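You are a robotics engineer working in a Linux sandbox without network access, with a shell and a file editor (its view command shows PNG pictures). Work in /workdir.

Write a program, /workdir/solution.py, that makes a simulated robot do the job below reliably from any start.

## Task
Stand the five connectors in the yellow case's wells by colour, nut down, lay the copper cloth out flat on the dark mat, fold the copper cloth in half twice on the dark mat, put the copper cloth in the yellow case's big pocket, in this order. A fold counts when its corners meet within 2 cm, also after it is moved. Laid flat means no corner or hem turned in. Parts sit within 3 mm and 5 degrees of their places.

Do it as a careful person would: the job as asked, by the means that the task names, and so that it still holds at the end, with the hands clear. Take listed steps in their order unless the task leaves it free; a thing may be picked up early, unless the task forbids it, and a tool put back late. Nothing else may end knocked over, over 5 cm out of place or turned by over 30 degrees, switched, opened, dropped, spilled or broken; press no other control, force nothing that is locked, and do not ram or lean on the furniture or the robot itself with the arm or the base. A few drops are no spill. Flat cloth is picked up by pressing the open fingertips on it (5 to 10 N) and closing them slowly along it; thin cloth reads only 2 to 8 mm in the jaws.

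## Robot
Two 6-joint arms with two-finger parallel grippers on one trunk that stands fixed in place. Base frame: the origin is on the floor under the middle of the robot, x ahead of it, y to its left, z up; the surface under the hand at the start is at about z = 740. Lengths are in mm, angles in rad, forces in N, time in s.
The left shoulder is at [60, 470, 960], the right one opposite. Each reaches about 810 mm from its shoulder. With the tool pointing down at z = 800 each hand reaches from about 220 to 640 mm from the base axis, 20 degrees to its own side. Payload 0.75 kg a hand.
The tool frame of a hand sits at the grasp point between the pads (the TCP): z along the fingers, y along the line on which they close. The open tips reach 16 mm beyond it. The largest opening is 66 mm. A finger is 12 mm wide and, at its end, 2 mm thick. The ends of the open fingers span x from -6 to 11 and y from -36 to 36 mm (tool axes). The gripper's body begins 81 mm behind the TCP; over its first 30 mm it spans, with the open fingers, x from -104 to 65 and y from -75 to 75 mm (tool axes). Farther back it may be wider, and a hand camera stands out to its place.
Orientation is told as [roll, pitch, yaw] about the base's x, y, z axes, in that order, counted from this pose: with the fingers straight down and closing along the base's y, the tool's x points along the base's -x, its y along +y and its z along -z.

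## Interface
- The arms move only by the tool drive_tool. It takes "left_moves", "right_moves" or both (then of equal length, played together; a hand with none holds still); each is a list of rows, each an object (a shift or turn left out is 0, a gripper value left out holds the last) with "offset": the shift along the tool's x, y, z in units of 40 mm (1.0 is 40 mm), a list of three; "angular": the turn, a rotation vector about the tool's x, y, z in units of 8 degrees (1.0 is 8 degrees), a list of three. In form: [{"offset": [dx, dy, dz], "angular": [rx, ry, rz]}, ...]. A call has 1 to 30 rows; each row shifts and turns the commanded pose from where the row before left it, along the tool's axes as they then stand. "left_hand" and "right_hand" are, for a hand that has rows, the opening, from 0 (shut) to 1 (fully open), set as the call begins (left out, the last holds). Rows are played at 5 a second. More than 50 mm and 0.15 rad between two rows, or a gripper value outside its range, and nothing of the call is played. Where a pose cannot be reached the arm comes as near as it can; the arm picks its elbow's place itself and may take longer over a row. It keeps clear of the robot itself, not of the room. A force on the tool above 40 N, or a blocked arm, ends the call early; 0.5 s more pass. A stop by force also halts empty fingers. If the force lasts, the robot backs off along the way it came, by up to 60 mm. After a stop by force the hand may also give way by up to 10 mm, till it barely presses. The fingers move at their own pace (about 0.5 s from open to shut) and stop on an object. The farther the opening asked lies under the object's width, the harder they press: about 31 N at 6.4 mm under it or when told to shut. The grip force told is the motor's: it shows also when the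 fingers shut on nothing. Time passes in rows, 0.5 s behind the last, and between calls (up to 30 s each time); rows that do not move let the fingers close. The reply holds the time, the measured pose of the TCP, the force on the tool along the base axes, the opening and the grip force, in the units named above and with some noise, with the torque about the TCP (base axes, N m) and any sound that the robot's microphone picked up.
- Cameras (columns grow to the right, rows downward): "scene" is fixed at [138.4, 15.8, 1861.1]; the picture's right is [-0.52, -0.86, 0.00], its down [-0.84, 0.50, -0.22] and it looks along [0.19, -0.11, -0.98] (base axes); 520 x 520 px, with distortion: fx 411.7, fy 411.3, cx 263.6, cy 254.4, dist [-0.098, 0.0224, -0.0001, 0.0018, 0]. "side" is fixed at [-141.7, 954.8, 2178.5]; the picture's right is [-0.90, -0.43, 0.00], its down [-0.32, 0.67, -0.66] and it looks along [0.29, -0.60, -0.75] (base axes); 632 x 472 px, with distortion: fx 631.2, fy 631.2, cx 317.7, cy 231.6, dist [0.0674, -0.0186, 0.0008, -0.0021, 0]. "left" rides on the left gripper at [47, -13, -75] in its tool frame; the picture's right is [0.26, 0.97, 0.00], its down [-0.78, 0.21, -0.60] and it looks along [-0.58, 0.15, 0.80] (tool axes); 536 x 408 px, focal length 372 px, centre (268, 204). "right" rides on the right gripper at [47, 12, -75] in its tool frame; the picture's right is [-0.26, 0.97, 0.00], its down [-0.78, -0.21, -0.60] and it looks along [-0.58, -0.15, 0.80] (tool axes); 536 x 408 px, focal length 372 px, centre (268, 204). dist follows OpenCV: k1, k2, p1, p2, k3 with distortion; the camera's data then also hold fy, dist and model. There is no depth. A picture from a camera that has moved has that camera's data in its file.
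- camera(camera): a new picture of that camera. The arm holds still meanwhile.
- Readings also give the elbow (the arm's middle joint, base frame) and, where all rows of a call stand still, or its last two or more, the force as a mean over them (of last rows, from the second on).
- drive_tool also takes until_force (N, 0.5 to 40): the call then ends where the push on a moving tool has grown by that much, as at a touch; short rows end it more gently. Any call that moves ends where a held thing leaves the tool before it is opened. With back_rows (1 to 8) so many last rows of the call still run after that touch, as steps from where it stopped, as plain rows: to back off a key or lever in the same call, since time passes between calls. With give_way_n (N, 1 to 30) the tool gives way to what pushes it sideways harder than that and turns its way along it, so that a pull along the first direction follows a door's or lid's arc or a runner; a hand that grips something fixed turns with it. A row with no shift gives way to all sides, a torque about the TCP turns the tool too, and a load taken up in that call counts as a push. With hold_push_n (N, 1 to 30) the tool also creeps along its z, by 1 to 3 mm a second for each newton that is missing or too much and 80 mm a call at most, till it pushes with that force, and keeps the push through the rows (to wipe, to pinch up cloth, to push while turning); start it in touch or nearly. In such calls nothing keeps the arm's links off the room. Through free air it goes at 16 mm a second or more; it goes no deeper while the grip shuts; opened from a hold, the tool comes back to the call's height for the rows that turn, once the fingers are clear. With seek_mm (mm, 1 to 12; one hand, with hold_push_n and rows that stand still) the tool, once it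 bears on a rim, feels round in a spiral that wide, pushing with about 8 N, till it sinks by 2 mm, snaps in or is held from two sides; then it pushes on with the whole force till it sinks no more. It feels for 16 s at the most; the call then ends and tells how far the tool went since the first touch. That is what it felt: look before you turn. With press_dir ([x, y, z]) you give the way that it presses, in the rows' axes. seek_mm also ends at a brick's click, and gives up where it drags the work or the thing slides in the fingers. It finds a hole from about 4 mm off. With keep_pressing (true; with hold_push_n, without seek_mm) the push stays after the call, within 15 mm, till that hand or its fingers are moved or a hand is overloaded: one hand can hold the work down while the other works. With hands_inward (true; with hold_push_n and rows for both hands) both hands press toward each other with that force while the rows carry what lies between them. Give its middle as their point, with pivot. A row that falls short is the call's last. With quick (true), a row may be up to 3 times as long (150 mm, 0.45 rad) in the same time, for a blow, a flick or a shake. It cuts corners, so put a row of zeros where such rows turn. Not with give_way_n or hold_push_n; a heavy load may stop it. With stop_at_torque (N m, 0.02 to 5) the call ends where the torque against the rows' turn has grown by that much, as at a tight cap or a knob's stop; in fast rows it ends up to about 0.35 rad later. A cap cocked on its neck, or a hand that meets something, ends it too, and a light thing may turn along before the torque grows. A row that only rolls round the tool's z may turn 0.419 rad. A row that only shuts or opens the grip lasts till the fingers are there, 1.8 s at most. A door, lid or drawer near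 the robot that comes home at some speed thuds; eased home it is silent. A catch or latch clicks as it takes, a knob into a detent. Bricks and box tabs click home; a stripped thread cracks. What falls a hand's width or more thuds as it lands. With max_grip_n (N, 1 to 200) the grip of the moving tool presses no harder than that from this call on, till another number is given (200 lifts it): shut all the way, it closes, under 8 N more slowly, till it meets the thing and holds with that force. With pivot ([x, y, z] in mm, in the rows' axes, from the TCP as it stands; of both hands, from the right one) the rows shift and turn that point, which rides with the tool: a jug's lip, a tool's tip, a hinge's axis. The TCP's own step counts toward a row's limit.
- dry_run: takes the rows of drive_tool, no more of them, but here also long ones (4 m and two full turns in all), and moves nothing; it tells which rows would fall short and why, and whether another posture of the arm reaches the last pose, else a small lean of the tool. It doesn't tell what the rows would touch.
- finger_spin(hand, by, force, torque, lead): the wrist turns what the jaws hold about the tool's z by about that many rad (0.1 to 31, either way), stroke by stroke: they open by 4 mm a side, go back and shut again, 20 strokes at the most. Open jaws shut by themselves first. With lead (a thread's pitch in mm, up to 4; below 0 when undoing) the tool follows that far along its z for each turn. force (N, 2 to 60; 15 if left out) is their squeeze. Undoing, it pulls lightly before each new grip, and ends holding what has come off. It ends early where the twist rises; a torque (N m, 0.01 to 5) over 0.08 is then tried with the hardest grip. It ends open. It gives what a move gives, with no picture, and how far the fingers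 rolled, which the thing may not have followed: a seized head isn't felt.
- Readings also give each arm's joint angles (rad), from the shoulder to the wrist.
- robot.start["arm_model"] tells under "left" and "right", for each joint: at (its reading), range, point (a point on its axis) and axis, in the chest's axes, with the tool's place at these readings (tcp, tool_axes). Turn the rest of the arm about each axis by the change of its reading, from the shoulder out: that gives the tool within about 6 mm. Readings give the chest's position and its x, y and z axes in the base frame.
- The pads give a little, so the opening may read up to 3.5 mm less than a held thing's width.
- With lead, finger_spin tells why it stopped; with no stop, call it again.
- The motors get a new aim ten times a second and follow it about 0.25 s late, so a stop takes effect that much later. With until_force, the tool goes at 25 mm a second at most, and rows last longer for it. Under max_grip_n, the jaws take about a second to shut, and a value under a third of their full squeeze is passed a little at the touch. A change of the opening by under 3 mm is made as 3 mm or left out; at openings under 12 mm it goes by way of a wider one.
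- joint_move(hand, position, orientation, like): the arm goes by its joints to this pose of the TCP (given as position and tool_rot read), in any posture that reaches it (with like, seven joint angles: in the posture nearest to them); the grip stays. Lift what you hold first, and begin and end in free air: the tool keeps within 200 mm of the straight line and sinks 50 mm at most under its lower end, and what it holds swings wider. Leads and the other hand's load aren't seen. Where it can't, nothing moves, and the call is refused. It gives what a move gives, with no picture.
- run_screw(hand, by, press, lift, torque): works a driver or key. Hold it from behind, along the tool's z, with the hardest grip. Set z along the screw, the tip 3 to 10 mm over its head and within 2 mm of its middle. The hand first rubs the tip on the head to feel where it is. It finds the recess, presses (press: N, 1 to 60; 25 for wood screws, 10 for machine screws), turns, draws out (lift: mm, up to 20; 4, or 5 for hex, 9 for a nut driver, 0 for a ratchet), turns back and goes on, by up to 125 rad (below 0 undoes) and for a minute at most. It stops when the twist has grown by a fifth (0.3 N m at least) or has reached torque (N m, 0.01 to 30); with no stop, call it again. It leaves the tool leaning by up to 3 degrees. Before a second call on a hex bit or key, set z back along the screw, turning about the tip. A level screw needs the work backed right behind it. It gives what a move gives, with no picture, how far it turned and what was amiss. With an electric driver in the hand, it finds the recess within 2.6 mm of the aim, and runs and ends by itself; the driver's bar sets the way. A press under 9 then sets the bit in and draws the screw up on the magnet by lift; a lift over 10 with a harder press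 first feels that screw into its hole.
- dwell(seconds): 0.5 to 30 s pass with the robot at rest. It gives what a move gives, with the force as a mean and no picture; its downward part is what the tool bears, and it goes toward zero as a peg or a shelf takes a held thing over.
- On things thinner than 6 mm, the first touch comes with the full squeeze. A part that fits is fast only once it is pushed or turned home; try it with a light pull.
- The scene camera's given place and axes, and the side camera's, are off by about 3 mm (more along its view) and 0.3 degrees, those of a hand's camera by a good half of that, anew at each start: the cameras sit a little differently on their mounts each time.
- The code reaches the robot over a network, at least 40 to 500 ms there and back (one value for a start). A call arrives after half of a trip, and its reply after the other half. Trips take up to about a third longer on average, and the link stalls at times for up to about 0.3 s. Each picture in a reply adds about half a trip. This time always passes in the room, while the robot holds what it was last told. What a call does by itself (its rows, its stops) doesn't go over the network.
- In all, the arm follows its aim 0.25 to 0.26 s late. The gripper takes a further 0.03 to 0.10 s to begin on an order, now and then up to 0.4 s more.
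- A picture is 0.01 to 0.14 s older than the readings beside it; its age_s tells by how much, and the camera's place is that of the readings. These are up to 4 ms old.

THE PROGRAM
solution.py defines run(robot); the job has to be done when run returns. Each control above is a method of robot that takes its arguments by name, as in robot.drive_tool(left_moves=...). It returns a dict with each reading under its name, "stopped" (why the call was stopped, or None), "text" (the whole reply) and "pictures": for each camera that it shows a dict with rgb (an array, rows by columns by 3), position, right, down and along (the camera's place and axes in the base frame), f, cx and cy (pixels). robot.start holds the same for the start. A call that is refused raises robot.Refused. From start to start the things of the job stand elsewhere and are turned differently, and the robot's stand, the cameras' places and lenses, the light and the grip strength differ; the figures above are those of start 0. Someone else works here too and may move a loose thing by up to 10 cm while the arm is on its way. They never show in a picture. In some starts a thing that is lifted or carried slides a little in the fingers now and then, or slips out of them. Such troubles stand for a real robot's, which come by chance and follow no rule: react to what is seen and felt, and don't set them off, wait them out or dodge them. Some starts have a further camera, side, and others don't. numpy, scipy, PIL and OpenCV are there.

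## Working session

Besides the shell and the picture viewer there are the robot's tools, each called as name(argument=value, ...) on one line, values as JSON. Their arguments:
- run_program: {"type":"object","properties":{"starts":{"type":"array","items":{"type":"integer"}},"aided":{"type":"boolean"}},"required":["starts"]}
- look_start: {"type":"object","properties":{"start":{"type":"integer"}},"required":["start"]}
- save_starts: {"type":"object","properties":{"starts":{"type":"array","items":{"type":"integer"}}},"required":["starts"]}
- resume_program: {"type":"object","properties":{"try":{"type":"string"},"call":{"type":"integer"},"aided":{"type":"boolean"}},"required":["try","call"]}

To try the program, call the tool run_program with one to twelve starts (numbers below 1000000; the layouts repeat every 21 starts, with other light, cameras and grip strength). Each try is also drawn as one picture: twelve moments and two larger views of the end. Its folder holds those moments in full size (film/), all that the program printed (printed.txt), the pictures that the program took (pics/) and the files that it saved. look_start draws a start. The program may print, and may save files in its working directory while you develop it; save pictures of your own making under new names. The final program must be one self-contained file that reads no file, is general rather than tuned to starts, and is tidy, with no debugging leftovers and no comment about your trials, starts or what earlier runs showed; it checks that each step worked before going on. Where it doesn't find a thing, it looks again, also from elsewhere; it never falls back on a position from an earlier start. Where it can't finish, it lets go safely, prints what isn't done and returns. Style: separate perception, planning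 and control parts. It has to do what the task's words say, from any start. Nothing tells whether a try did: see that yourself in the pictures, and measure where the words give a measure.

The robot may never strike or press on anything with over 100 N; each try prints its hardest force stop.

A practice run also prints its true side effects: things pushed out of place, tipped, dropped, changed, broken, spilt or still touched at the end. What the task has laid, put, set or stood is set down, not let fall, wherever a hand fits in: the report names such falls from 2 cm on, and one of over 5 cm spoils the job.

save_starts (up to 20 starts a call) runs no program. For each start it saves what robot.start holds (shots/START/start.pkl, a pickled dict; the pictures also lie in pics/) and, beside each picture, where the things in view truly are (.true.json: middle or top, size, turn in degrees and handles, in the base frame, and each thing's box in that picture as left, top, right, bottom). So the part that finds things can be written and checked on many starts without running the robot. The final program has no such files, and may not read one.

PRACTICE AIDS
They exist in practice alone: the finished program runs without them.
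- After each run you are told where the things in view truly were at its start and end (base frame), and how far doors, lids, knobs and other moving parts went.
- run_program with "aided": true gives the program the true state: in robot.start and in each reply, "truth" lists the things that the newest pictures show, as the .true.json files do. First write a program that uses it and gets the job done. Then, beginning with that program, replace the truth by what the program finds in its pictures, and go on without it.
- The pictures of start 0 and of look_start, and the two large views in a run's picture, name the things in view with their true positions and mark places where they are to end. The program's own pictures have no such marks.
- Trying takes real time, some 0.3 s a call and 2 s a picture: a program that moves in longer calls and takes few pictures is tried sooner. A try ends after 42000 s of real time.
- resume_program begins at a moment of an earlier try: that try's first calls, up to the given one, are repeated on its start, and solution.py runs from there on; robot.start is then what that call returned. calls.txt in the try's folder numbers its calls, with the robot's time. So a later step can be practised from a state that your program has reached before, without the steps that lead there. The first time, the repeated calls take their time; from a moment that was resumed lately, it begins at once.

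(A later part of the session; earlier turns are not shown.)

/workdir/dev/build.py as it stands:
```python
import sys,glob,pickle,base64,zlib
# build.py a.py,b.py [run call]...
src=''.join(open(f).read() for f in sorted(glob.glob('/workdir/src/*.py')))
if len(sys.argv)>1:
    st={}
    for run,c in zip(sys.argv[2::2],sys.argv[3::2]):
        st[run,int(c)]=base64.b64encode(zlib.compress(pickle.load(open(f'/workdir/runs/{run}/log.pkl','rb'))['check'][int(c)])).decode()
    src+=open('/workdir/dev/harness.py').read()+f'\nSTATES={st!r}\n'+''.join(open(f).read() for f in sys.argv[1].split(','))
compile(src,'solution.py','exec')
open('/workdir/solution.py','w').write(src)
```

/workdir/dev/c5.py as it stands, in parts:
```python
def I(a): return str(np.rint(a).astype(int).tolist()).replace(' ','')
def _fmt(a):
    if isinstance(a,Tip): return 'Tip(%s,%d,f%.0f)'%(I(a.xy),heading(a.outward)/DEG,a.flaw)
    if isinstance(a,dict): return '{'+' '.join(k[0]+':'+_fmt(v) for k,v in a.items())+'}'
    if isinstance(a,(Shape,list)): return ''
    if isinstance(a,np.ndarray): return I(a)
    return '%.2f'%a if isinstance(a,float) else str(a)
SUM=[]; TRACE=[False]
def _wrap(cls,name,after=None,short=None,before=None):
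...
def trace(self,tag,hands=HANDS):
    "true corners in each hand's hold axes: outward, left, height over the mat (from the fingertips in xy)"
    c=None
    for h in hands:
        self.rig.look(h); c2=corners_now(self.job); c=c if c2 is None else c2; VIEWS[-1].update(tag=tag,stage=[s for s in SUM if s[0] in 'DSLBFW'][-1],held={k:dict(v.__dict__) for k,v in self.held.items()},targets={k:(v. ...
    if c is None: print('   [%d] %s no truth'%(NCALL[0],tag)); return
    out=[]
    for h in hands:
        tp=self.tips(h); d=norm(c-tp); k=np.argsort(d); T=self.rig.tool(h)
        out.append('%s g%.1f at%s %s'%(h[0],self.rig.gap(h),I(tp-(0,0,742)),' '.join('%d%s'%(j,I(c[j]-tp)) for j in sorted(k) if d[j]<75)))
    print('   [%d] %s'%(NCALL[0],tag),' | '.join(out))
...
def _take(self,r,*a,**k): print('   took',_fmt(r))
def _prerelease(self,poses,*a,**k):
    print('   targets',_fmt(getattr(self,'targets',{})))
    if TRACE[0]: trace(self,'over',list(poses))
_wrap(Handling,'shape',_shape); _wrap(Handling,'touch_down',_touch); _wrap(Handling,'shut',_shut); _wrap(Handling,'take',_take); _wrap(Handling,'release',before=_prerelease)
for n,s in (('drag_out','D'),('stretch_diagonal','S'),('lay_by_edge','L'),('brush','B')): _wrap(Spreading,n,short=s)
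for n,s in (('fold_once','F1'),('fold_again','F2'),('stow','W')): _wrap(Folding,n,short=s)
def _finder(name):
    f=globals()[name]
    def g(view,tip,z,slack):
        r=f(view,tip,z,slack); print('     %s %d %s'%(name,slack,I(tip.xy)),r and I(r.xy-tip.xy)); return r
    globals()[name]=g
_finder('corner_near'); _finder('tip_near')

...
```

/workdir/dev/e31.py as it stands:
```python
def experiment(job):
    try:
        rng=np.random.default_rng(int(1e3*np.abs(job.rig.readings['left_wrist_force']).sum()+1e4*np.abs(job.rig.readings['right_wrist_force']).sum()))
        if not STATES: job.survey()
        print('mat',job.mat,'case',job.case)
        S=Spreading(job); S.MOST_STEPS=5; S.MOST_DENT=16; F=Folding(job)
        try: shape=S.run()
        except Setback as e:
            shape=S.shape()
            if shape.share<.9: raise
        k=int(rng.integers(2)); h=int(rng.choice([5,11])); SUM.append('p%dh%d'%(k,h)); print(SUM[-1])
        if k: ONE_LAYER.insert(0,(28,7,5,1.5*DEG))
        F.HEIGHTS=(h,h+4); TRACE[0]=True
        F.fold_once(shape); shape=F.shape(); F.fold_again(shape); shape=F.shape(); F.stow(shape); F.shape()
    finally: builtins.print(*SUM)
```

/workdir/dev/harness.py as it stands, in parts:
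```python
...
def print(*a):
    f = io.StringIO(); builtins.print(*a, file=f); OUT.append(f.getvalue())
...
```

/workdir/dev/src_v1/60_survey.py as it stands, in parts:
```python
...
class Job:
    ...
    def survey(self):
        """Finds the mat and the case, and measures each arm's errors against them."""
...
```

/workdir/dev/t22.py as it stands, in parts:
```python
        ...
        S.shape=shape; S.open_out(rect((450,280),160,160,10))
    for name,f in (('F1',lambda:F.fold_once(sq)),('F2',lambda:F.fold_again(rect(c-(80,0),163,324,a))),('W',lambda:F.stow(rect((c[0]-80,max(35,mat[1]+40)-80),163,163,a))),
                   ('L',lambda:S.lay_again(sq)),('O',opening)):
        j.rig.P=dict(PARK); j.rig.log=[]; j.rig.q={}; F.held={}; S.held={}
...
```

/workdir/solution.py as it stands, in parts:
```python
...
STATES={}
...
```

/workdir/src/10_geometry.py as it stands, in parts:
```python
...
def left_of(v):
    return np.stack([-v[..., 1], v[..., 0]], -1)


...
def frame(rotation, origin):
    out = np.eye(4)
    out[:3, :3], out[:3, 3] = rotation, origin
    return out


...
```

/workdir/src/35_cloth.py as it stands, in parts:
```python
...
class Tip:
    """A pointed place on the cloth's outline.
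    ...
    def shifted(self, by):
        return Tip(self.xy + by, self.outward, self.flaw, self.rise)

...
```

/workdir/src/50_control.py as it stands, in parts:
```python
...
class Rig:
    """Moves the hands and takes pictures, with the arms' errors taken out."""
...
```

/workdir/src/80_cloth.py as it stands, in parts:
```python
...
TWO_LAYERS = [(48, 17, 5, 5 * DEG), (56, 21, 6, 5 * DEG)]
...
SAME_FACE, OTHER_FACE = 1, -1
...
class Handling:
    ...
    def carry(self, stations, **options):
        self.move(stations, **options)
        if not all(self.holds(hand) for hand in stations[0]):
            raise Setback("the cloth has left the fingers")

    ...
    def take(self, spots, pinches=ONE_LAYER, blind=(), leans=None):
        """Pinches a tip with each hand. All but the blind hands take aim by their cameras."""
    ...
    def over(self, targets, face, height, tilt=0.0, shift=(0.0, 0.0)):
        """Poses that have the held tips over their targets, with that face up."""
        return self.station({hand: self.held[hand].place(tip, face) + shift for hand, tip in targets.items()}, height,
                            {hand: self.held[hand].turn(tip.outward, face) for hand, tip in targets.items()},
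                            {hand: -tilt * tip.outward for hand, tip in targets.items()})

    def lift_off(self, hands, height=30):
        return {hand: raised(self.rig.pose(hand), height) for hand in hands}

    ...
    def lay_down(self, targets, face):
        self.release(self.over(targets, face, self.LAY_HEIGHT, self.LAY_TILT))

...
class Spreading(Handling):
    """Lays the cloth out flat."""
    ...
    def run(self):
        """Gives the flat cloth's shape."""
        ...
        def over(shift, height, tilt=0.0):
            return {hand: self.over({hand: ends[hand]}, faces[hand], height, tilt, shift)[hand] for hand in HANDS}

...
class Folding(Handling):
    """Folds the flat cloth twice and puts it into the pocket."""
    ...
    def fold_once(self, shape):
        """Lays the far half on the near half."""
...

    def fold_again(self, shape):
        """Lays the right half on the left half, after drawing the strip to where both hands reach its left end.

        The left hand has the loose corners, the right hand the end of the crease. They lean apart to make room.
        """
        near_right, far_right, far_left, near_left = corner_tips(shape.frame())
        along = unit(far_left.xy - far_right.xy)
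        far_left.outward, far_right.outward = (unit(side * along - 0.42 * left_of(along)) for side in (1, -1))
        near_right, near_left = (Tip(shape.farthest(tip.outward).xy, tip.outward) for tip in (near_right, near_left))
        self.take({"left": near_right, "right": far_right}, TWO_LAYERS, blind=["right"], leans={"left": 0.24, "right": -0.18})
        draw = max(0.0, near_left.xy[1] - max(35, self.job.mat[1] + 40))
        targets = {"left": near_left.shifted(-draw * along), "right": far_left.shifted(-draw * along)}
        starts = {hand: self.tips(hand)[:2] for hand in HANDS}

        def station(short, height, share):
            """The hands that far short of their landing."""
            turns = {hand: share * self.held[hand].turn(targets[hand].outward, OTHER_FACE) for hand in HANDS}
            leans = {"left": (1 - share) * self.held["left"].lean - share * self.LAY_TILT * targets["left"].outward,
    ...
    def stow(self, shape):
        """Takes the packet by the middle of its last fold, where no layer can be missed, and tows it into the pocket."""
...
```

```bash
cd /workdir; python3 - <<'E'
import re
p='src/80_cloth.py'; s=open(p).read()
s=s.replace('''    def fold_again(self, shape):
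''','''    def tow(self, shape, way_to_go):
        """Draws the strip to the left by the middle of its left end."""
        far_left, near_left = shape.frame()[2:]
        end = Tip((far_left + near_left) / 2, left_of(far_left - near_left))
        self.take({"left": end}, TWO_LAYERS, blind=["left"])
        target = {"left": end.shifted(way_to_go * end.outward)}
        self.carry([self.lift_off(["left"], 12), self.over(target, SAME_FACE, 25, self.LAY_TILT)], pace=10)
        self.lay_down(target, SAME_FACE)

    def fold_again(self, shape):
''')
s=s.replace('leans={"left": 0.24, "right": -0.18}','leans={"left": 0.3, "right": -0.24}')
open(p,'w').write(s)
p='dev/c5.py'; s=open(p).read()
s=s.replace("(('drag_out','D'),('stretch_diagonal','S'),('lay_by_edge','L'),('brush','B'))","(('draw_out','D'),('lay_triangle','S'),('lay_by_edge','L'),('brush','B'))")
s=s.replace("('stow','W'))","('stow','W'),('tow','T'))").replace("in 'DSLBFW'][-1]","in 'DSLBFWT'][-1]").replace("[s for s in SUM if s[0]","[s for s in ['D']+SUM if s[0]")
s=s.replace("_finder('corner_near'); _finder('tip_near')","")
s=s.replace("_wrap(Handling,'release',before=_prerelease)","""
def _postrelease(self,r,poses,*a,**k):
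    if TRACE[0]: self.rig.still(poses,1,gaps=dict.fromkeys(poses,66)); trace(self,'away',list(poses))
_still=Rig.still
def still(self,hands,count,gaps=None,**o):
    if TRACE[0] and gaps and count==1 and not o and max(gaps.values()) in (22,26,30) and CUR[0]: trace(CUR[0],'low',list(hands))
    return _still(self,hands,count,gaps,**o)
Rig.still=still; CUR=[None]
def _cur(self,*a,**k): CUR[0]=self; print('   targets',_fmt(getattr(self,'targets',{})))
def _smooth(self,r,hand,tip): _postrelease(self,r,[hand])
_wrap(Handling,'release',_postrelease,before=_cur); _wrap(Folding,'smooth_down',_smooth,before=_cur)
def _loc(self,r,spots,poses): print('   located',*['%s%s rise %.0f'%(h[0],I(r[h].xy-spots[h].xy),r[h].rise) for h in r])
_wrap(Handling,'locate',_loc)
def _sight(self,r,hand,tip,slack): print('   sight',hand[0],r and I(r.xy-tip.xy))
_wrap(Folding,'sight',_sight)
""")
open(p,'w').write(s)
open('dev/e31.py','w').write('''
def experiment(job):
    global FIRM_GRIP
    try:
        rng=np.random.default_rng(int(1e3*np.abs(job.rig.readings['left_wrist_force']).sum()+1e4*np.abs(job.rig.readings['right_wrist_force']).sum()))
        if not STATES: job.survey()
        print('mat',job.mat,'case',job.case)
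        S=Spreading(job); S.MOST_STEPS=4; S.MOST_DENT=16; F=Folding(job)
        FIRM_GRIP=float(rng.choice([25,10])); S.WIPE=int(rng.integers(2)); SUM.append('g%dw%d'%(FIRM_GRIP,S.WIPE)); print('p'+SUM[-1]+'h')
        try: shape=S.run()
        except Setback as e:
            shape=S.shape()
            if shape.share<.9: raise
        TRACE[0]=True
        F.fold_once(shape); shape=F.shape()
        if shape.frame()[0][1]<-180: F.tow(shape,-150-shape.frame()[0][1]); shape=F.shape()
        F.fold_again(shape); shape=F.shape(); F.stow(shape); F.shape()
    finally: builtins.print(*SUM)
''')
E
cd dev; sed -i 's/F.fold_again(rect(c-(80,0),163,324,a))/F.fold_again(rect((c[0]-80,max(c[1],10)),163,324,a))/' t22.py; sed -i "s/('L',lambda:S.lay_again(sq))/('T',lambda:F.tow(rect(c-(80,0),163,324,a),60)),('L',lambda:S.lay_again(sq))/" t22.py; python3 t22.py F220
```

```text
(430, -30) 0 F1 room (57, (5, 5)) bad 0 jump 26 posts 69
(430, -30) 0 F2 room (32, (5, 7)) bad 0 jump 39 posts 50
(430, -30) 0 W room (691, (3, 2)) bad 0 jump 23 posts 70
(430, -30) 0 T room (716, (3, 2)) bad 0 jump 22 posts 48
(430, -30) 0 L room (62, (5, 5)) bad 0 jump 26 posts 67
(430, -30) 0 O room (130, (5, 7)) bad 0 jump 40 posts 47
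(480, -80) 3 F1 room (59, (5, 5)) bad 0 jump 26 posts 63
(480, -80) 3 F2 room (33, (3, 7)) bad 0 jump 40 posts 45
(480, -80) 3 W room (691, (3, 2)) bad 0 jump 23 posts 70
(480, -80) 3 T room (668, (3, 2)) bad 0 jump 24 posts 48
(480, -80) 3 L room (68, (5, 5)) bad 0 jump 26 posts 61
(480, -80) 3 O room (130, (5, 7)) bad 0 jump 40 posts 47
(480, 20) -3 F1 room (59, (5, 5)) bad 0 jump 26 posts 65
(480, 20) -3 F2 room (16, (5, 7)) bad 0 jump 37 posts 62
     ((502,(5,2)),0,37,189,{'l':([304,-57,126],[-48,15,-9])})
     ((503,(5,2)),0,1,112,{'l':([308,-59,49],[-48,15,-9])})
     ((480,(5,2)),0,1,112,{'l':([271,-93,49],[-48,15,-9])})
     ((43,(5,7)),0,31,107,{'l':([278,-102,126],[-48,15,-9]),'r':([444,-112,126],[20,-15,0])})
     ((67,(5,7)),0,2,104,{'l':([282,-105,41],[-48,15,-9]),'r':([440,-112,41],[20,-15,0])})
     ((61,(5,7)),0,0,92,{'l':([285,-107,30],[-48,15,-9]),'r':([437,-112,30],[20,-15,0])})
     ((57,(5,7)),0,0,83,{'l':([288,-108,20],[-48,15,-9]),'r':([435,-112,20],[20,-15,0])})
     ((49,(5,7)),0,0,76,{'l':([293,-111,13],[-48,15,-9]),'r':([430,-112,13],[20,-15,0])})
     ((49,(5,7)),0,0,67,{'l':([293,-111,4],[-48,15,-9]),'r':([430,-112,4],[20,-15,0])})
     ((49,(5,7)),0,0,62,{'l':([293,-111,-1],[-48,15,-9]),'r':([430,-112,-1],[20,-15,0])})
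     ((35,(5,7)),0,4,66,{'l':([306,-100,21],[-48,15,-9]),'r':([424,-96,20],[20,-15,0])})
     ((16,(5,7)),0,1,89,{'l':([309,-88,69],[-39,16,-11]),'r':([422,-105,69],[15,-13,2])})
     ((18,(5,7)),0,4,99,{'l':([305,-176,139],[-30,22,-26]),'r':([417,-193,139],[11,-12,3])})
     ((33,(5,2)),0,5,104,{'l':([308,-105,124],[6,20,-19]),'r':([421,-122,124],[-8,-6,10])})
     ((39,(3,7)),0,5,119,{'l':([311,-49,87],[33,22,-24]),'r':([424,-66,87],[-21,-1,15])})
     ((38,(3,7)),0,5,80,{'l':([314,6,47],[42,23,-26]),'r':([427,-11,47],[-26,0,17])})
     ((32,(3,7)),0,1,72,{'l':([315,28,34],[42,21,-23]),'r':([428,11,34],[-26,0,17])})
     ((27,(3,7)),0,2,73,{'l':([316,36,32],[42,19,-21]),'r':([428,19,32],[-26,0,17])})
     ((27,(3,7)),0,0,75,{'l':([316,36,32],[42,19,-21])})
     ((25,(3,7)),0,0,68,{'l':([316,36,25],[42,19,-21])})
     ((24,(3,7)),0,0,63,{'l':([316,36,20],[42,19,-21])})
     ((27,(3,7)),0,1,68,{'l':([303,51,55],[42,19,-21])})
     ((54,(3,7)),0,1,102,{'l':([303,51,85],[42,19,-21])})
     ((71,(0,7)),0,1,136,{'l':([298,56,146],[42,19,-21])})
     ((144,(0,7)),0,28,210,{'l':([170,690,260],[34,0,0])})
     ((612,(3,2)),0,2,97,{'r':([428,19,31],[-26,4,5])})
     ((613,(3,2)),0,0,98,{'r':([428,19,21],[-26,4,5])})
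     ((598,(3,2)),0,1,90,{'r':([446,55,27],[-26,10,14])})
     ((582,(3,2)),0,1,96,{'r':([446,55,77],[-26,10,14])})
(480, 20) -3 W room (667, (3, 2)) bad 0 jump 24 posts 52
(480, 20) -3 T room (756, (3, 2)) bad 0 jump 20 posts 48
(480, 20) -3 L room (65, (5, 5)) bad 0 jump 26 posts 63
(480, 20) -3 O room (130, (5, 7)) bad 0 jump 40 posts 47
```

```bash
cd /workdir/dev; python3 build.py c5.py,e31.py
```

```text
(no output)
```

run_program(starts=[12,13,14,15,16,17,18,19,20,21,22,23], aided=true)

```text
start 12: the program ran to its end; ended at 98 s after 49 calls; force stops 0; side effects: shield cloth is still touched; picture: runs/050_start12/film.png
truly, at the start (base frame, mm): red attenuator middle [469.0, -589.0, 768.0], turned -82.0 degrees; orange attenuator middle [304.0, -462.0, 768.0], turned -127.0 degrees; blue attenuator middle [280.0, -304.0, 768.0], turned -98.0 degrees; white finned load middle [301.0, -533.0, 769.0], turned 56.0 degrees; green stub aerial middle [291.0, -406.0, 780.0], turned -31.0 degrees; copper cloth middle [393.0, 267.0, 758.0], its own corners [[489.0, 307.0, 744.0], [394.0, 281.0, 741.0], [291.0, 200.0, 741.0], [455.0, 246.0, 741.0]], 21% lying open; dark mat top [480.0, -30.0, 742.0], turned -90.0 degrees; yellow case's big pocket top [515.0, -375.0, 744.0], turned -90.0 degrees; yellow case middle [485.0, -375.0, 757.0], turned -90.0 degrees
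truly, at the end (base frame, mm): red attenuator middle [469.0, -589.0, 768.0], turned -82.0 degrees; orange attenuator middle [304.0, -462.0, 768.0], turned -127.0 degrees; blue attenuator middle [280.0, -304.0, 768.0], turned -98.0 degrees; white finned load middle [301.0, -533.0, 769.0], turned 56.0 degrees; green stub aerial middle [291.0, -406.0, 780.0], turned -31.0 degrees; copper cloth middle [393.0, 266.0, 757.0], its own corners [[489.0, 307.0, 744.0], [394.0, 281.0, 741.0], [291.0, 200.0, 741.0], [455.0, 246.0, 741.0]], 21% lying open; dark mat top [480.0, -30.0, 742.0], turned -90.0 degrees; yellow case's big pocket top [515.0, -375.0, 744.0], turned -90.0 degrees
g25w1 21
EXCEPTION

start 13: the program ran to its end; ended at 103 s after 49 calls; force stops 0; side effects: shield cloth is still touched; picture: runs/050_start13/film.png
truly, at the start (base frame, mm): red attenuator middle [382.0, -639.0, 768.0], turned 45.0 degrees; orange attenuator middle [238.0, -474.0, 768.0], turned -114.0 degrees; blue attenuator middle [256.0, -267.0, 768.0], turned -92.0 degrees; white finned load middle [406.0, -537.0, 769.0], turned 21.0 degrees; green stub aerial middle [242.0, -375.0, 780.0], turned -101.0 degrees; copper cloth middle [429.0, 324.0, 758.0], its own corners [[467.0, 413.0, 741.0], [422.0, 339.0, 741.0], [369.0, 225.0, 741.0], [512.0, 363.0, 742.0]], 22% lying open; dark mat top [430.0, -30.0, 742.0], turned -90.0 degrees; yellow case's big pocket top [465.0, -375.0, 744.0], turned -90.0 degrees; yellow case middle [435.0, -375.0, 757.0], turned -90.0 degrees
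truly, at the end (base frame, mm): red attenuator middle [382.0, -639.0, 768.0], turned 45.0 degrees; orange attenuator middle [238.0, -474.0, 768.0], turned -114.0 degrees; blue attenuator middle [256.0, -267.0, 768.0], turned -92.0 degrees; white finned load middle [406.0, -537.0, 769.0], turned 21.0 degrees; green stub aerial middle [242.0, -375.0, 780.0], turned -101.0 degrees; copper cloth middle [429.0, 324.0, 758.0], its own corners [[467.0, 413.0, 741.0], [422.0, 339.0, 741.0], [369.0, 225.0, 741.0], [512.0, 363.0, 742.0]], 22% lying open; dark mat top [430.0, -30.0, 742.0], turned -90.0 degrees; yellow case's big pocket top [465.0, -375.0, 744.0], turned -90.0 degrees
g10w0 22
EXCEPTION

start 14: the program ran to its end; ended at 85 s after 49 calls; force stops 0; side effects: shield cloth is still touched; picture: runs/050_start14/film.png
truly, at the start (base frame, mm): red attenuator middle [244.0, -377.0, 768.0], turned -74.0 degrees; orange attenuator middle [247.0, -592.0, 768.0], turned -97.0 degrees; blue attenuator middle [243.0, -326.0, 768.0], turned -105.0 degrees; white finned load middle [352.0, -582.0, 769.0], turned -120.0 degrees; green stub aerial middle [245.0, -510.0, 780.0], turned 135.0 degrees; copper cloth middle [427.0, 291.0, 763.0], its own corners [[503.0, 345.0, 752.0], [426.0, 291.0, 741.0], [346.0, 193.0, 741.0], [490.0, 332.0, 756.0]], 19% lying open; dark mat top [430.0, -80.0, 742.0], turned -90.0 degrees; yellow case's big pocket top [465.0, -425.0, 744.0], turned -90.0 degrees; yellow case middle [435.0, -425.0, 757.0], turned -90.0 degrees
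truly, at the end (base frame, mm): red attenuator middle [244.0, -377.0, 768.0], turned -74.0 degrees; orange attenuator middle [247.0, -592.0, 768.0], turned -97.0 degrees; blue attenuator middle [243.0, -326.0, 768.0], turned -105.0 degrees; white finned load middle [352.0, -582.0, 769.0], turned -120.0 degrees; green stub aerial middle [245.0, -510.0, 780.0], turned 135.0 degrees; copper cloth middle [427.0, 291.0, 763.0], its own corners [[502.0, 346.0, 752.0], [426.0, 291.0, 741.0], [347.0, 193.0, 741.0], [491.0, 335.0, 756.0]], 19% lying open; dark mat top [430.0, -80.0, 742.0], turned -90.0 degrees; yellow case's big pocket top [465.0, -425.0, 744.0], turned -90.0 degrees; yellow case middle [435.0, -425.0, 757.0], turned -90.0 degrees
g25w1 19
EXCEPTION

start 15: the program ran to its end; ended at 103 s after 51 calls; force stops 0; side effects: shield cloth is still touched; picture: runs/050_start15/film.png
truly, at the start (base frame, mm): red attenuator middle [328.0, -551.0, 768.0], turned 80.0 degrees; orange attenuator middle [241.0, -596.0, 768.0], turned 32.0 degrees; blue attenuator middle [259.0, -270.0, 768.0], turned 103.0 degrees; white finned load middle [235.0, -507.0, 769.0], turned -177.0 degrees; green stub aerial middle [228.0, -436.0, 780.0], turned -93.0 degrees; copper cloth middle [465.0, 301.0, 760.0], its own corners [[540.0, 359.0, 752.0], [464.0, 313.0, 741.0], [378.0, 220.0, 741.0], [533.0, 325.0, 741.0]], 19% lying open; dark mat top [430.0, -30.0, 742.0], turned -90.0 degrees; yellow case's big pocket top [465.0, -375.0, 744.0], turned -90.0 degrees; yellow case middle [435.0, -375.0, 757.0], turned -90.0 degrees
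truly, at the end (base frame, mm): red attenuator middle [328.0, -551.0, 768.0], turned 80.0 degrees; orange attenuator middle [241.0, -596.0, 768.0], turned 32.0 degrees; blue attenuator middle [259.0, -270.0, 768.0], turned 103.0 degrees; white finned load middle [235.0, -507.0, 769.0], turned -177.0 degrees; green stub aerial middle [228.0, -436.0, 780.0], turned -93.0 degrees; copper cloth middle [465.0, 301.0, 760.0], its own corners [[540.0, 360.0, 752.0], [464.0, 313.0, 741.0], [380.0, 219.0, 741.0], [533.0, 325.0, 741.0]], 19% lying open; dark mat top [430.0, -30.0, 742.0], turned -90.0 degrees; yellow case's big pocket top [465.0, -375.0, 744.0], turned -90.0 degrees
g10w0 19
EXCEPTION

start 16: the program ran to its end; ended at 92 s after 51 calls; force stops 0; side effects: shield cloth is still touched; picture: runs/050_start16/film.png
truly, at the start (base frame, mm): red attenuator middle [294.0, -475.0, 768.0], turned -116.0 degrees; orange attenuator middle [305.0, -538.0, 768.0], turned 105.0 degrees; blue attenuator middle [309.0, -394.0, 768.0], turned 92.0 degrees; white finned load middle [421.0, -603.0, 769.0], turned -90.0 degrees; green stub aerial middle [362.0, -641.0, 780.0], turned 141.0 degrees; copper cloth middle [434.0, 265.0, 760.0], its own corners [[520.0, 312.0, 750.0], [436.0, 271.0, 741.0], [339.0, 178.0, 741.0], [493.0, 280.0, 748.0]], 19% lying open; dark mat top [480.0, -80.0, 742.0], turned -90.0 degrees; yellow case's big pocket top [515.0, -425.0, 744.0], turned -90.0 degrees; yellow case middle [485.0, -425.0, 757.0], turned -90.0 degrees
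truly, at the end (base frame, mm): red attenuator middle [294.0, -475.0, 768.0], turned -116.0 degrees; orange attenuator middle [305.0, -538.0, 768.0], turned 105.0 degrees; blue attenuator middle [309.0, -394.0, 768.0], turned 92.0 degrees; white finned load middle [421.0, -603.0, 769.0], turned -90.0 degrees; green stub aerial middle [362.0, -641.0, 780.0], turned 141.0 degrees; copper cloth middle [434.0, 265.0, 759.0], its own corners [[520.0, 312.0, 750.0], [436.0, 271.0, 741.0], [337.0, 179.0, 741.0], [493.0, 279.0, 748.0]], 19% lying open; dark mat top [480.0, -80.0, 742.0], turned -90.0 degrees; yellow case's big pocket top [515.0, -425.0, 744.0], turned -90.0 degrees
g25w1 19
EXCEPTION

start 17: the program ran to its end; ended at 89 s after 49 calls; force stops 0; side effects: shield cloth is still touched; picture: runs/050_start17/film.png
truly, at the start (base frame, mm): red attenuator middle [238.0, -486.0, 768.0], turned 147.0 degrees; orange attenuator middle [244.0, -547.0, 768.0], turned 110.0 degrees; blue attenuator middle [258.0, -327.0, 768.0], turned -118.0 degrees; white finned load middle [318.0, -577.0, 769.0], turned -95.0 degrees; green stub aerial middle [233.0, -383.0, 780.0], turned -77.0 degrees; copper cloth middle [446.0, 259.0, 759.0], its own corners [[481.0, 358.0, 755.0], [448.0, 268.0, 741.0], [406.0, 142.0, 741.0], [494.0, 313.0, 741.0]], 19% lying open; dark mat top [430.0, -80.0, 742.0], turned -90.0 degrees; yellow case's big pocket top [465.0, -425.0, 744.0], turned -90.0 degrees; yellow case middle [435.0, -425.0, 757.0], turned -90.0 degrees
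truly, at the end (base frame, mm): red attenuator middle [238.0, -486.0, 768.0], turned 147.0 degrees; orange attenuator middle [244.0, -547.0, 768.0], turned 110.0 degrees; blue attenuator middle [258.0, -327.0, 768.0], turned -118.0 degrees; white finned load middle [318.0, -577.0, 769.0], turned -95.0 degrees; green stub aerial middle [233.0, -383.0, 780.0], turned -77.0 degrees; copper cloth middle [446.0, 259.0, 759.0], its own corners [[481.0, 358.0, 755.0], [448.0, 268.0, 741.0], [405.0, 144.0, 741.0], [494.0, 313.0, 741.0]], 19% lying open; dark mat top [430.0, -80.0, 742.0], turned -90.0 degrees; yellow case's big pocket top [465.0, -425.0, 744.0], turned -90.0 degrees; yellow case middle [435.0, -425.0, 757.0], turned -90.0 degrees
g10w1 19
EXCEPTION

start 18: the program ran to its end; ended at 98 s after 49 calls; force stops 0; side effects: shield cloth is still touched; picture: runs/050_start18/film.png
truly, at the start (base frame, mm): red attenuator middle [328.0, -505.0, 768.0], turned 9.0 degrees; orange attenuator middle [275.0, -492.0, 768.0], turned 2.0 degrees; blue attenuator middle [241.0, -216.0, 768.0], turned -95.0 degrees; white finned load middle [422.0, -517.0, 769.0], turned 180.0 degrees; green stub aerial middle [250.0, -301.0, 780.0], turned 69.0 degrees; copper cloth middle [376.0, 340.0, 760.0], its own corners [[441.0, 421.0, 741.0], [361.0, 351.0, 741.0], [284.0, 285.0, 741.0], [455.0, 352.0, 741.0]], 21% lying open; dark mat top [430.0, 20.0, 742.0], turned -90.0 degrees; yellow case's big pocket top [465.0, -325.0, 744.0], turned -90.0 degrees; yellow case middle [435.0, -325.0, 757.0], turned -90.0 degrees; leaflet middle [772.0, -65.0, 873.0], turned -89.0 degrees
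truly, at the end (base frame, mm): red attenuator middle [328.0, -505.0, 768.0], turned 9.0 degrees; orange attenuator middle [275.0, -492.0, 768.0], turned 2.0 degrees; blue attenuator middle [241.0, -216.0, 768.0], turned -95.0 degrees; white finned load middle [422.0, -517.0, 769.0], turned 180.0 degrees; green stub aerial middle [250.0, -301.0, 780.0], turned 69.0 degrees; copper cloth middle [376.0, 341.0, 760.0], its own corners [[441.0, 421.0, 742.0], [361.0, 351.0, 741.0], [284.0, 285.0, 741.0], [455.0, 352.0, 741.0]], 21% lying open; dark mat top [430.0, 20.0, 742.0], turned -90.0 degrees; yellow case's big pocket top [465.0, -325.0, 744.0], turned -90.0 degrees
g25w0 21
EXCEPTION

start 19: the program ran to its end; ended at 101 s after 49 calls; force stops 0; side effects: shield cloth is still touched; picture: runs/050_start19/film.png
truly, at the start (base frame, mm): red attenuator middle [233.0, -478.0, 768.0], turned 39.0 degrees; orange attenuator middle [247.0, -398.0, 768.0], turned -79.0 degrees; blue attenuator middle [223.0, -313.0, 768.0], turned -94.0 degrees; white finned load middle [384.0, -555.0, 769.0], turned 66.0 degrees; green stub aerial middle [242.0, -560.0, 780.0], turned 35.0 degrees; copper cloth middle [353.0, 261.0, 761.0], its own corners [[437.0, 315.0, 753.0], [353.0, 275.0, 741.0], [264.0, 173.0, 743.0], [426.0, 274.0, 741.0]], 18% lying open; dark mat top [430.0, -30.0, 742.0], turned -90.0 degrees; yellow case's big pocket top [465.0, -375.0, 744.0], turned -90.0 degrees; yellow case middle [435.0, -375.0, 757.0], turned -90.0 degrees
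truly, at the end (base frame, mm): red attenuator middle [233.0, -478.0, 768.0], turned 39.0 degrees; orange attenuator middle [247.0, -398.0, 768.0], turned -79.0 degrees; blue attenuator middle [223.0, -313.0, 768.0], turned -94.0 degrees; white finned load middle [384.0, -555.0, 769.0], turned 66.0 degrees; green stub aerial middle [242.0, -560.0, 780.0], turned 35.0 degrees; copper cloth middle [352.0, 259.0, 759.0], its own corners [[439.0, 307.0, 752.0], [353.0, 275.0, 741.0], [264.0, 174.0, 743.0], [424.0, 276.0, 741.0]], 19% lying open; dark mat top [430.0, -30.0, 742.0], turned -90.0 degrees; yellow case's big pocket top [465.0, -375.0, 744.0], turned -90.0 degrees
g10w1 18
EXCEPTION

start 20: the program ran to its end; ended at 94 s after 49 calls; force stops 0; side effects: shield cloth is still touched; picture: runs/050_start20/film.png
truly, at the start (base frame, mm): red attenuator middle [308.0, -556.0, 768.0], turned 43.0 degrees; orange attenuator middle [226.0, -360.0, 768.0], turned -122.0 degrees; blue attenuator middle [222.0, -280.0, 768.0], turned -91.0 degrees; white finned load middle [253.0, -453.0, 769.0], turned -92.0 degrees; green stub aerial middle [261.0, -313.0, 780.0], turned 127.0 degrees; copper cloth middle [410.0, 294.0, 760.0], its own corners [[469.0, 370.0, 744.0], [405.0, 307.0, 741.0], [325.0, 206.0, 741.0], [484.0, 346.0, 741.0]], 21% lying open; dark mat top [430.0, -30.0, 742.0], turned -90.0 degrees; yellow case's big pocket top [465.0, -375.0, 744.0], turned -90.0 degrees; yellow case middle [435.0, -375.0, 757.0], turned -90.0 degrees
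truly, at the end (base frame, mm): red attenuator middle [308.0, -556.0, 768.0], turned 43.0 degrees; orange attenuator middle [226.0, -360.0, 768.0], turned -122.0 degrees; blue attenuator middle [222.0, -280.0, 768.0], turned -91.0 degrees; white finned load middle [253.0, -453.0, 769.0], turned -92.0 degrees; green stub aerial middle [261.0, -313.0, 780.0], turned 127.0 degrees; copper cloth middle [410.0, 293.0, 759.0], its own corners [[468.0, 370.0, 744.0], [405.0, 307.0, 741.0], [326.0, 203.0, 741.0], [484.0, 346.0, 741.0]], 21% lying open; dark mat top [430.0, -30.0, 742.0], turned -90.0 degrees; yellow case's big pocket top [465.0, -375.0, 744.0], turned -90.0 degrees
g25w0 21
EXCEPTION

start 21: the program ran to its end; ended at 103 s after 51 calls; force stops 0; side effects: shield cloth is still touched; picture: runs/050_start21/film.png
truly, at the start (base frame, mm): red attenuator middle [313.0, -580.0, 768.0], turned -94.0 degrees; orange attenuator middle [222.0, -409.0, 768.0], turned -172.0 degrees; blue attenuator middle [226.0, -301.0, 768.0], turned -99.0 degrees; white finned load middle [253.0, -523.0, 769.0], turned -159.0 degrees; green stub aerial middle [259.0, -344.0, 780.0], turned -52.0 degrees; copper cloth middle [429.0, 304.0, 762.0], its own corners [[524.0, 330.0, 741.0], [429.0, 302.0, 741.0], [327.0, 242.0, 741.0], [506.0, 333.0, 760.0]], 19% lying open; dark mat top [430.0, -30.0, 742.0], turned -90.0 degrees; yellow case's big pocket top [465.0, -375.0, 744.0], turned -90.0 degrees; yellow case middle [435.0, -375.0, 757.0], turned -90.0 degrees; leaflet middle [777.0, 18.0, 873.0], turned -97.0 degrees
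truly, at the end (base frame, mm): red attenuator middle [313.0, -580.0, 768.0], turned -94.0 degrees; orange attenuator middle [222.0, -409.0, 768.0], turned -172.0 degrees; blue attenuator middle [226.0, -301.0, 768.0], turned -99.0 degrees; white finned load middle [253.0, -523.0, 769.0], turned -159.0 degrees; green stub aerial middle [259.0, -344.0, 780.0], turned -52.0 degrees; copper cloth middle [427.0, 303.0, 761.0], its own corners [[524.0, 330.0, 741.0], [429.0, 302.0, 741.0], [326.0, 240.0, 741.0], [505.0, 333.0, 762.0]], 19% lying open; dark mat top [430.0, -30.0, 742.0], turned -90.0 degrees; yellow case's big pocket top [465.0, -375.0, 744.0], turned -90.0 degrees; leaflet middle [777.0, 18.0, 873.0], turned -97.0 degrees
g25w1 19
EXCEPTION

start 22: the program ran to its end; ended at 94 s after 49 calls; force stops 0; side effects: shield cloth is still touched; picture: runs/050_start22/film.png
truly, at the start (base frame, mm): red attenuator middle [255.0, -479.0, 768.0], turned -88.0 degrees; orange attenuator middle [253.0, -360.0, 768.0], turned -36.0 degrees; blue attenuator middle [227.0, -282.0, 768.0], turned -95.0 degrees; white finned load middle [350.0, -569.0, 769.0], turned 108.0 degrees; green stub aerial middle [292.0, -560.0, 780.0], turned -145.0 degrees; copper cloth middle [443.0, 336.0, 757.0], its own corners [[533.0, 379.0, 741.0], [437.0, 352.0, 741.0], [334.0, 273.0, 741.0], [510.0, 322.0, 741.0]], 21% lying open; dark mat top [430.0, -30.0, 742.0], turned -90.0 degrees; yellow case's big pocket top [465.0, -375.0, 744.0], turned -90.0 degrees; yellow case middle [435.0, -375.0, 757.0], turned -90.0 degrees
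truly, at the end (base frame, mm): red attenuator middle [255.0, -479.0, 768.0], turned -88.0 degrees; orange attenuator middle [253.0, -360.0, 768.0], turned -36.0 degrees; blue attenuator middle [227.0, -282.0, 768.0], turned -95.0 degrees; white finned load middle [350.0, -569.0, 769.0], turned 108.0 degrees; green stub aerial middle [292.0, -560.0, 780.0], turned -145.0 degrees; copper cloth middle [443.0, 336.0, 757.0], its own corners [[533.0, 379.0, 741.0], [437.0, 352.0, 741.0], [334.0, 272.0, 741.0], [510.0, 322.0, 741.0]], 21% lying open; dark mat top [430.0, -30.0, 742.0], turned -90.0 degrees; yellow case's big pocket top [465.0, -375.0, 744.0], turned -90.0 degrees
g25w1 21
EXCEPTION

start 23: the program ran to its end; ended at 88 s after 51 calls; force stops 0; side effects: shield cloth is still touched; picture: runs/050_start23/film.png
truly, at the start (base frame, mm): red attenuator middle [251.0, -373.0, 768.0], turned -73.0 degrees; orange attenuator middle [253.0, -451.0, 768.0], turned -97.0 degrees; blue attenuator middle [244.0, -270.0, 768.0], turned -95.0 degrees; white finned load middle [333.0, -562.0, 769.0], turned 32.0 degrees; green stub aerial middle [237.0, -318.0, 780.0], turned 74.0 degrees; copper cloth middle [402.0, 297.0, 759.0], its own corners [[458.0, 384.0, 741.0], [398.0, 311.0, 741.0], [334.0, 197.0, 741.0], [466.0, 361.0, 741.0]], 23% lying open; dark mat top [430.0, -30.0, 742.0], turned -90.0 degrees; yellow case's big pocket top [465.0, -375.0, 744.0], turned -90.0 degrees; yellow case middle [435.0, -375.0, 757.0], turned -90.0 degrees
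truly, at the end (base frame, mm): red attenuator middle [251.0, -373.0, 768.0], turned -73.0 degrees; orange attenuator middle [253.0, -451.0, 768.0], turned -97.0 degrees; blue attenuator middle [244.0, -270.0, 768.0], turned -95.0 degrees; white finned load middle [333.0, -562.0, 769.0], turned 32.0 degrees; green stub aerial middle [237.0, -318.0, 780.0], turned 74.0 degrees; copper cloth middle [403.0, 297.0, 759.0], its own corners [[458.0, 384.0, 741.0], [398.0, 311.0, 741.0], [334.0, 197.0, 741.0], [466.0, 361.0, 741.0]], 23% lying open; dark mat top [430.0, -30.0, 742.0], turned -90.0 degrees; yellow case's big pocket top [465.0, -375.0, 744.0], turned -90.0 degrees
g25w1 23
EXCEPTION
```

```bash
cd /workdir/runs; cat 050_start12/log.txt; tail -5 050_start15/log.txt
```

```text
mat [482.43 -31.16   0.  ] case [ 487.07 -376.22   -0.  ]
pg25w1h
[38] SHAPE 0.195/0.21 len 231 h 80 true [[489,307,744],[394,281,741],[291,200,741],[455,246,741]]
   located l[0,-2] rise 0
   located l[0,-2] rise 0
, push)
  File "solution.py", line 2002, in g
    try: r=f(self,*a,**k)
  File "solution.py", line 1637, in touch_down
    rig.still(poses, 4, hold_push_n=push)
  File "solution.py", line 2082, in still
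    return _still(self,hands,count,gaps,**o)
  File "solution.py", line 2050, in still
    return _still(self,hands,count,gaps,**o)
  File "solution.py", line 2050, in still
    return _still(self,hands,count,gaps,**o)
  File "solution.py", line 2050, in still
    return _still(self,hands,count,gaps,**o)
  [Previous line repeated 985 more times]
RecursionError: maximum recursion depth exceeded

  File "solution.py", line 2050, in still
    return _still(self,hands,count,gaps,**o)
  [Previous line repeated 985 more times]
RecursionError: maximum recursion depth exceeded
```

```bash
cd /workdir/dev; python3 - <<'E'
s=open('c5.py').read()
s=s[:s.index("def _prerelease")]
s+='''
CUR=[None]
def _postrelease(self,r,poses,*a,**k):
    CUR[0]=None
    if TRACE[0]: self.rig.still(poses,1,gaps=dict.fromkeys(poses,66)); trace(self,'away',list(poses))
_still=Rig.still
def still(self,hands,count,gaps=None,**o):
    if TRACE[0] and gaps and CUR[0]: trace(CUR[0],'low',list(hands))
    return _still(self,hands,count,gaps,**o)
Rig.still=still
def _cur(self,*a,**k):
    CUR[0]=self
    if hasattr(self,'targets'): print('   targets',_fmt(self.targets))
def _smooth(self,r,hand,tip): _postrelease(self,r,[hand])
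def _loc(self,r,spots,poses): print('   located',*['%s%s rise %.0f'%(h[0],I(r[h].xy-spots[h].xy),r[h].rise) for h in r])
def _sight(self,r,hand,tip,slack): print('   sight',hand[0],r and I(r.xy-tip.xy))
_wrap(Handling,'release',_postrelease,before=_cur); _wrap(Folding,'smooth_down',_smooth,before=_cur)
_wrap(Handling,'locate',_loc); _wrap(Folding,'sight',_sight)
_wrap(Handling,'shape',_shape); _wrap(Handling,'touch_down',_touch); _wrap(Handling,'shut',_shut); _wrap(Handling,'take',_take)
for n,s in (('draw_out','D'),('lay_triangle','S'),('lay_by_edge','L'),('brush','B')): _wrap(Spreading,n,short=s)
for n,s in (('fold_once','F1'),('fold_again','F2'),('stow','W'),('tow','T')): _wrap(Folding,n,short=s)
'''
open('c5.py','w').write(s)
E
tail -42 c5.py | head -22; python3 build.py c5.py,e31.py
# offline smoke test with a fake robot that replays pictures
cat > fake.py <<'E'
import sys,pickle,json,glob,os,numpy as np,cv2,traceback
src=open('/workdir/solution.py').read(); G={}; exec(compile(src,'solution.py','exec'),G)
st=pickle.loads(pickle.load(open('/workdir/runs/046_start5/log.pkl','rb'))['check'][60]); rd=st['rig']['readings']
G['Rig'].call=lambda self,c,**a:dict(stopped=None,text='')
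print('ok')
E
python3 fake.py
```

```text
        if t['lies_open']>.4: m=lambda D:np.sort(D,1)[:,1].max()
        else: m=lambda D:D.max()
        print('      MEET xy %.0f xyz %.0f'%(m(Dxy),m(D))); SUM.append('(%.0f/%.0f)'%(m(Dxy),m(D)))
def trace(self,tag,hands=HANDS):
    "true corners in each hand's hold axes: outward, left, height over the mat (from the fingertips in xy)"
    c=None
    for h in hands:
        self.rig.look(h); c2=corners_now(self.job); c=c if c2 is None else c2; VIEWS[-1].update(tag=tag,stage=[s for s in ['D']+SUM if s[0] in 'DSLBFWT'][-1],held={k:dict(v.__dict__) for k,v in self.held.items()},targets={k:(v.xy,v.outward) for k,v in getattr(self,'targets',{}).items()})
    if c is None: print('   [%d] %s no truth'%(NCALL[0],tag)); return
    out=[]
    for h in hands:
        tp=self.tips(h); d=norm(c-tp); k=np.argsort(d); T=self.rig.tool(h)
        out.append('%s g%.1f at%s %s'%(h[0],self.rig.gap(h),I(tp-(0,0,742)),' '.join('%d%s'%(j,I(c[j]-tp)) for j in sorted(k) if d[j]<75)))
    print('   [%d] %s'%(NCALL[0],tag),' | '.join(out))
def _touch(self,r,poses,gap,push):
    print('   touch %d'%gap,*['%s miss%s at%s yaw %.0f lean %.0f'%(h[0],I((self.rig.pose(h)-p)[:3]),I(self.tips(h)[:2]),p[3]/DEG,norm(p[4:])/DEG) for h,p in poses.items()])
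    if TRACE[0]: trace(self,'down',list(poses))
def _shut(self,r,hands,push):
    if TRACE[0]: trace(self,'shut',hands)
    else: print('   gaps',[self.rig.gap(h) for h in hands])
def _take(self,r,*a,**k): print('   took',_fmt(r))

ok
```

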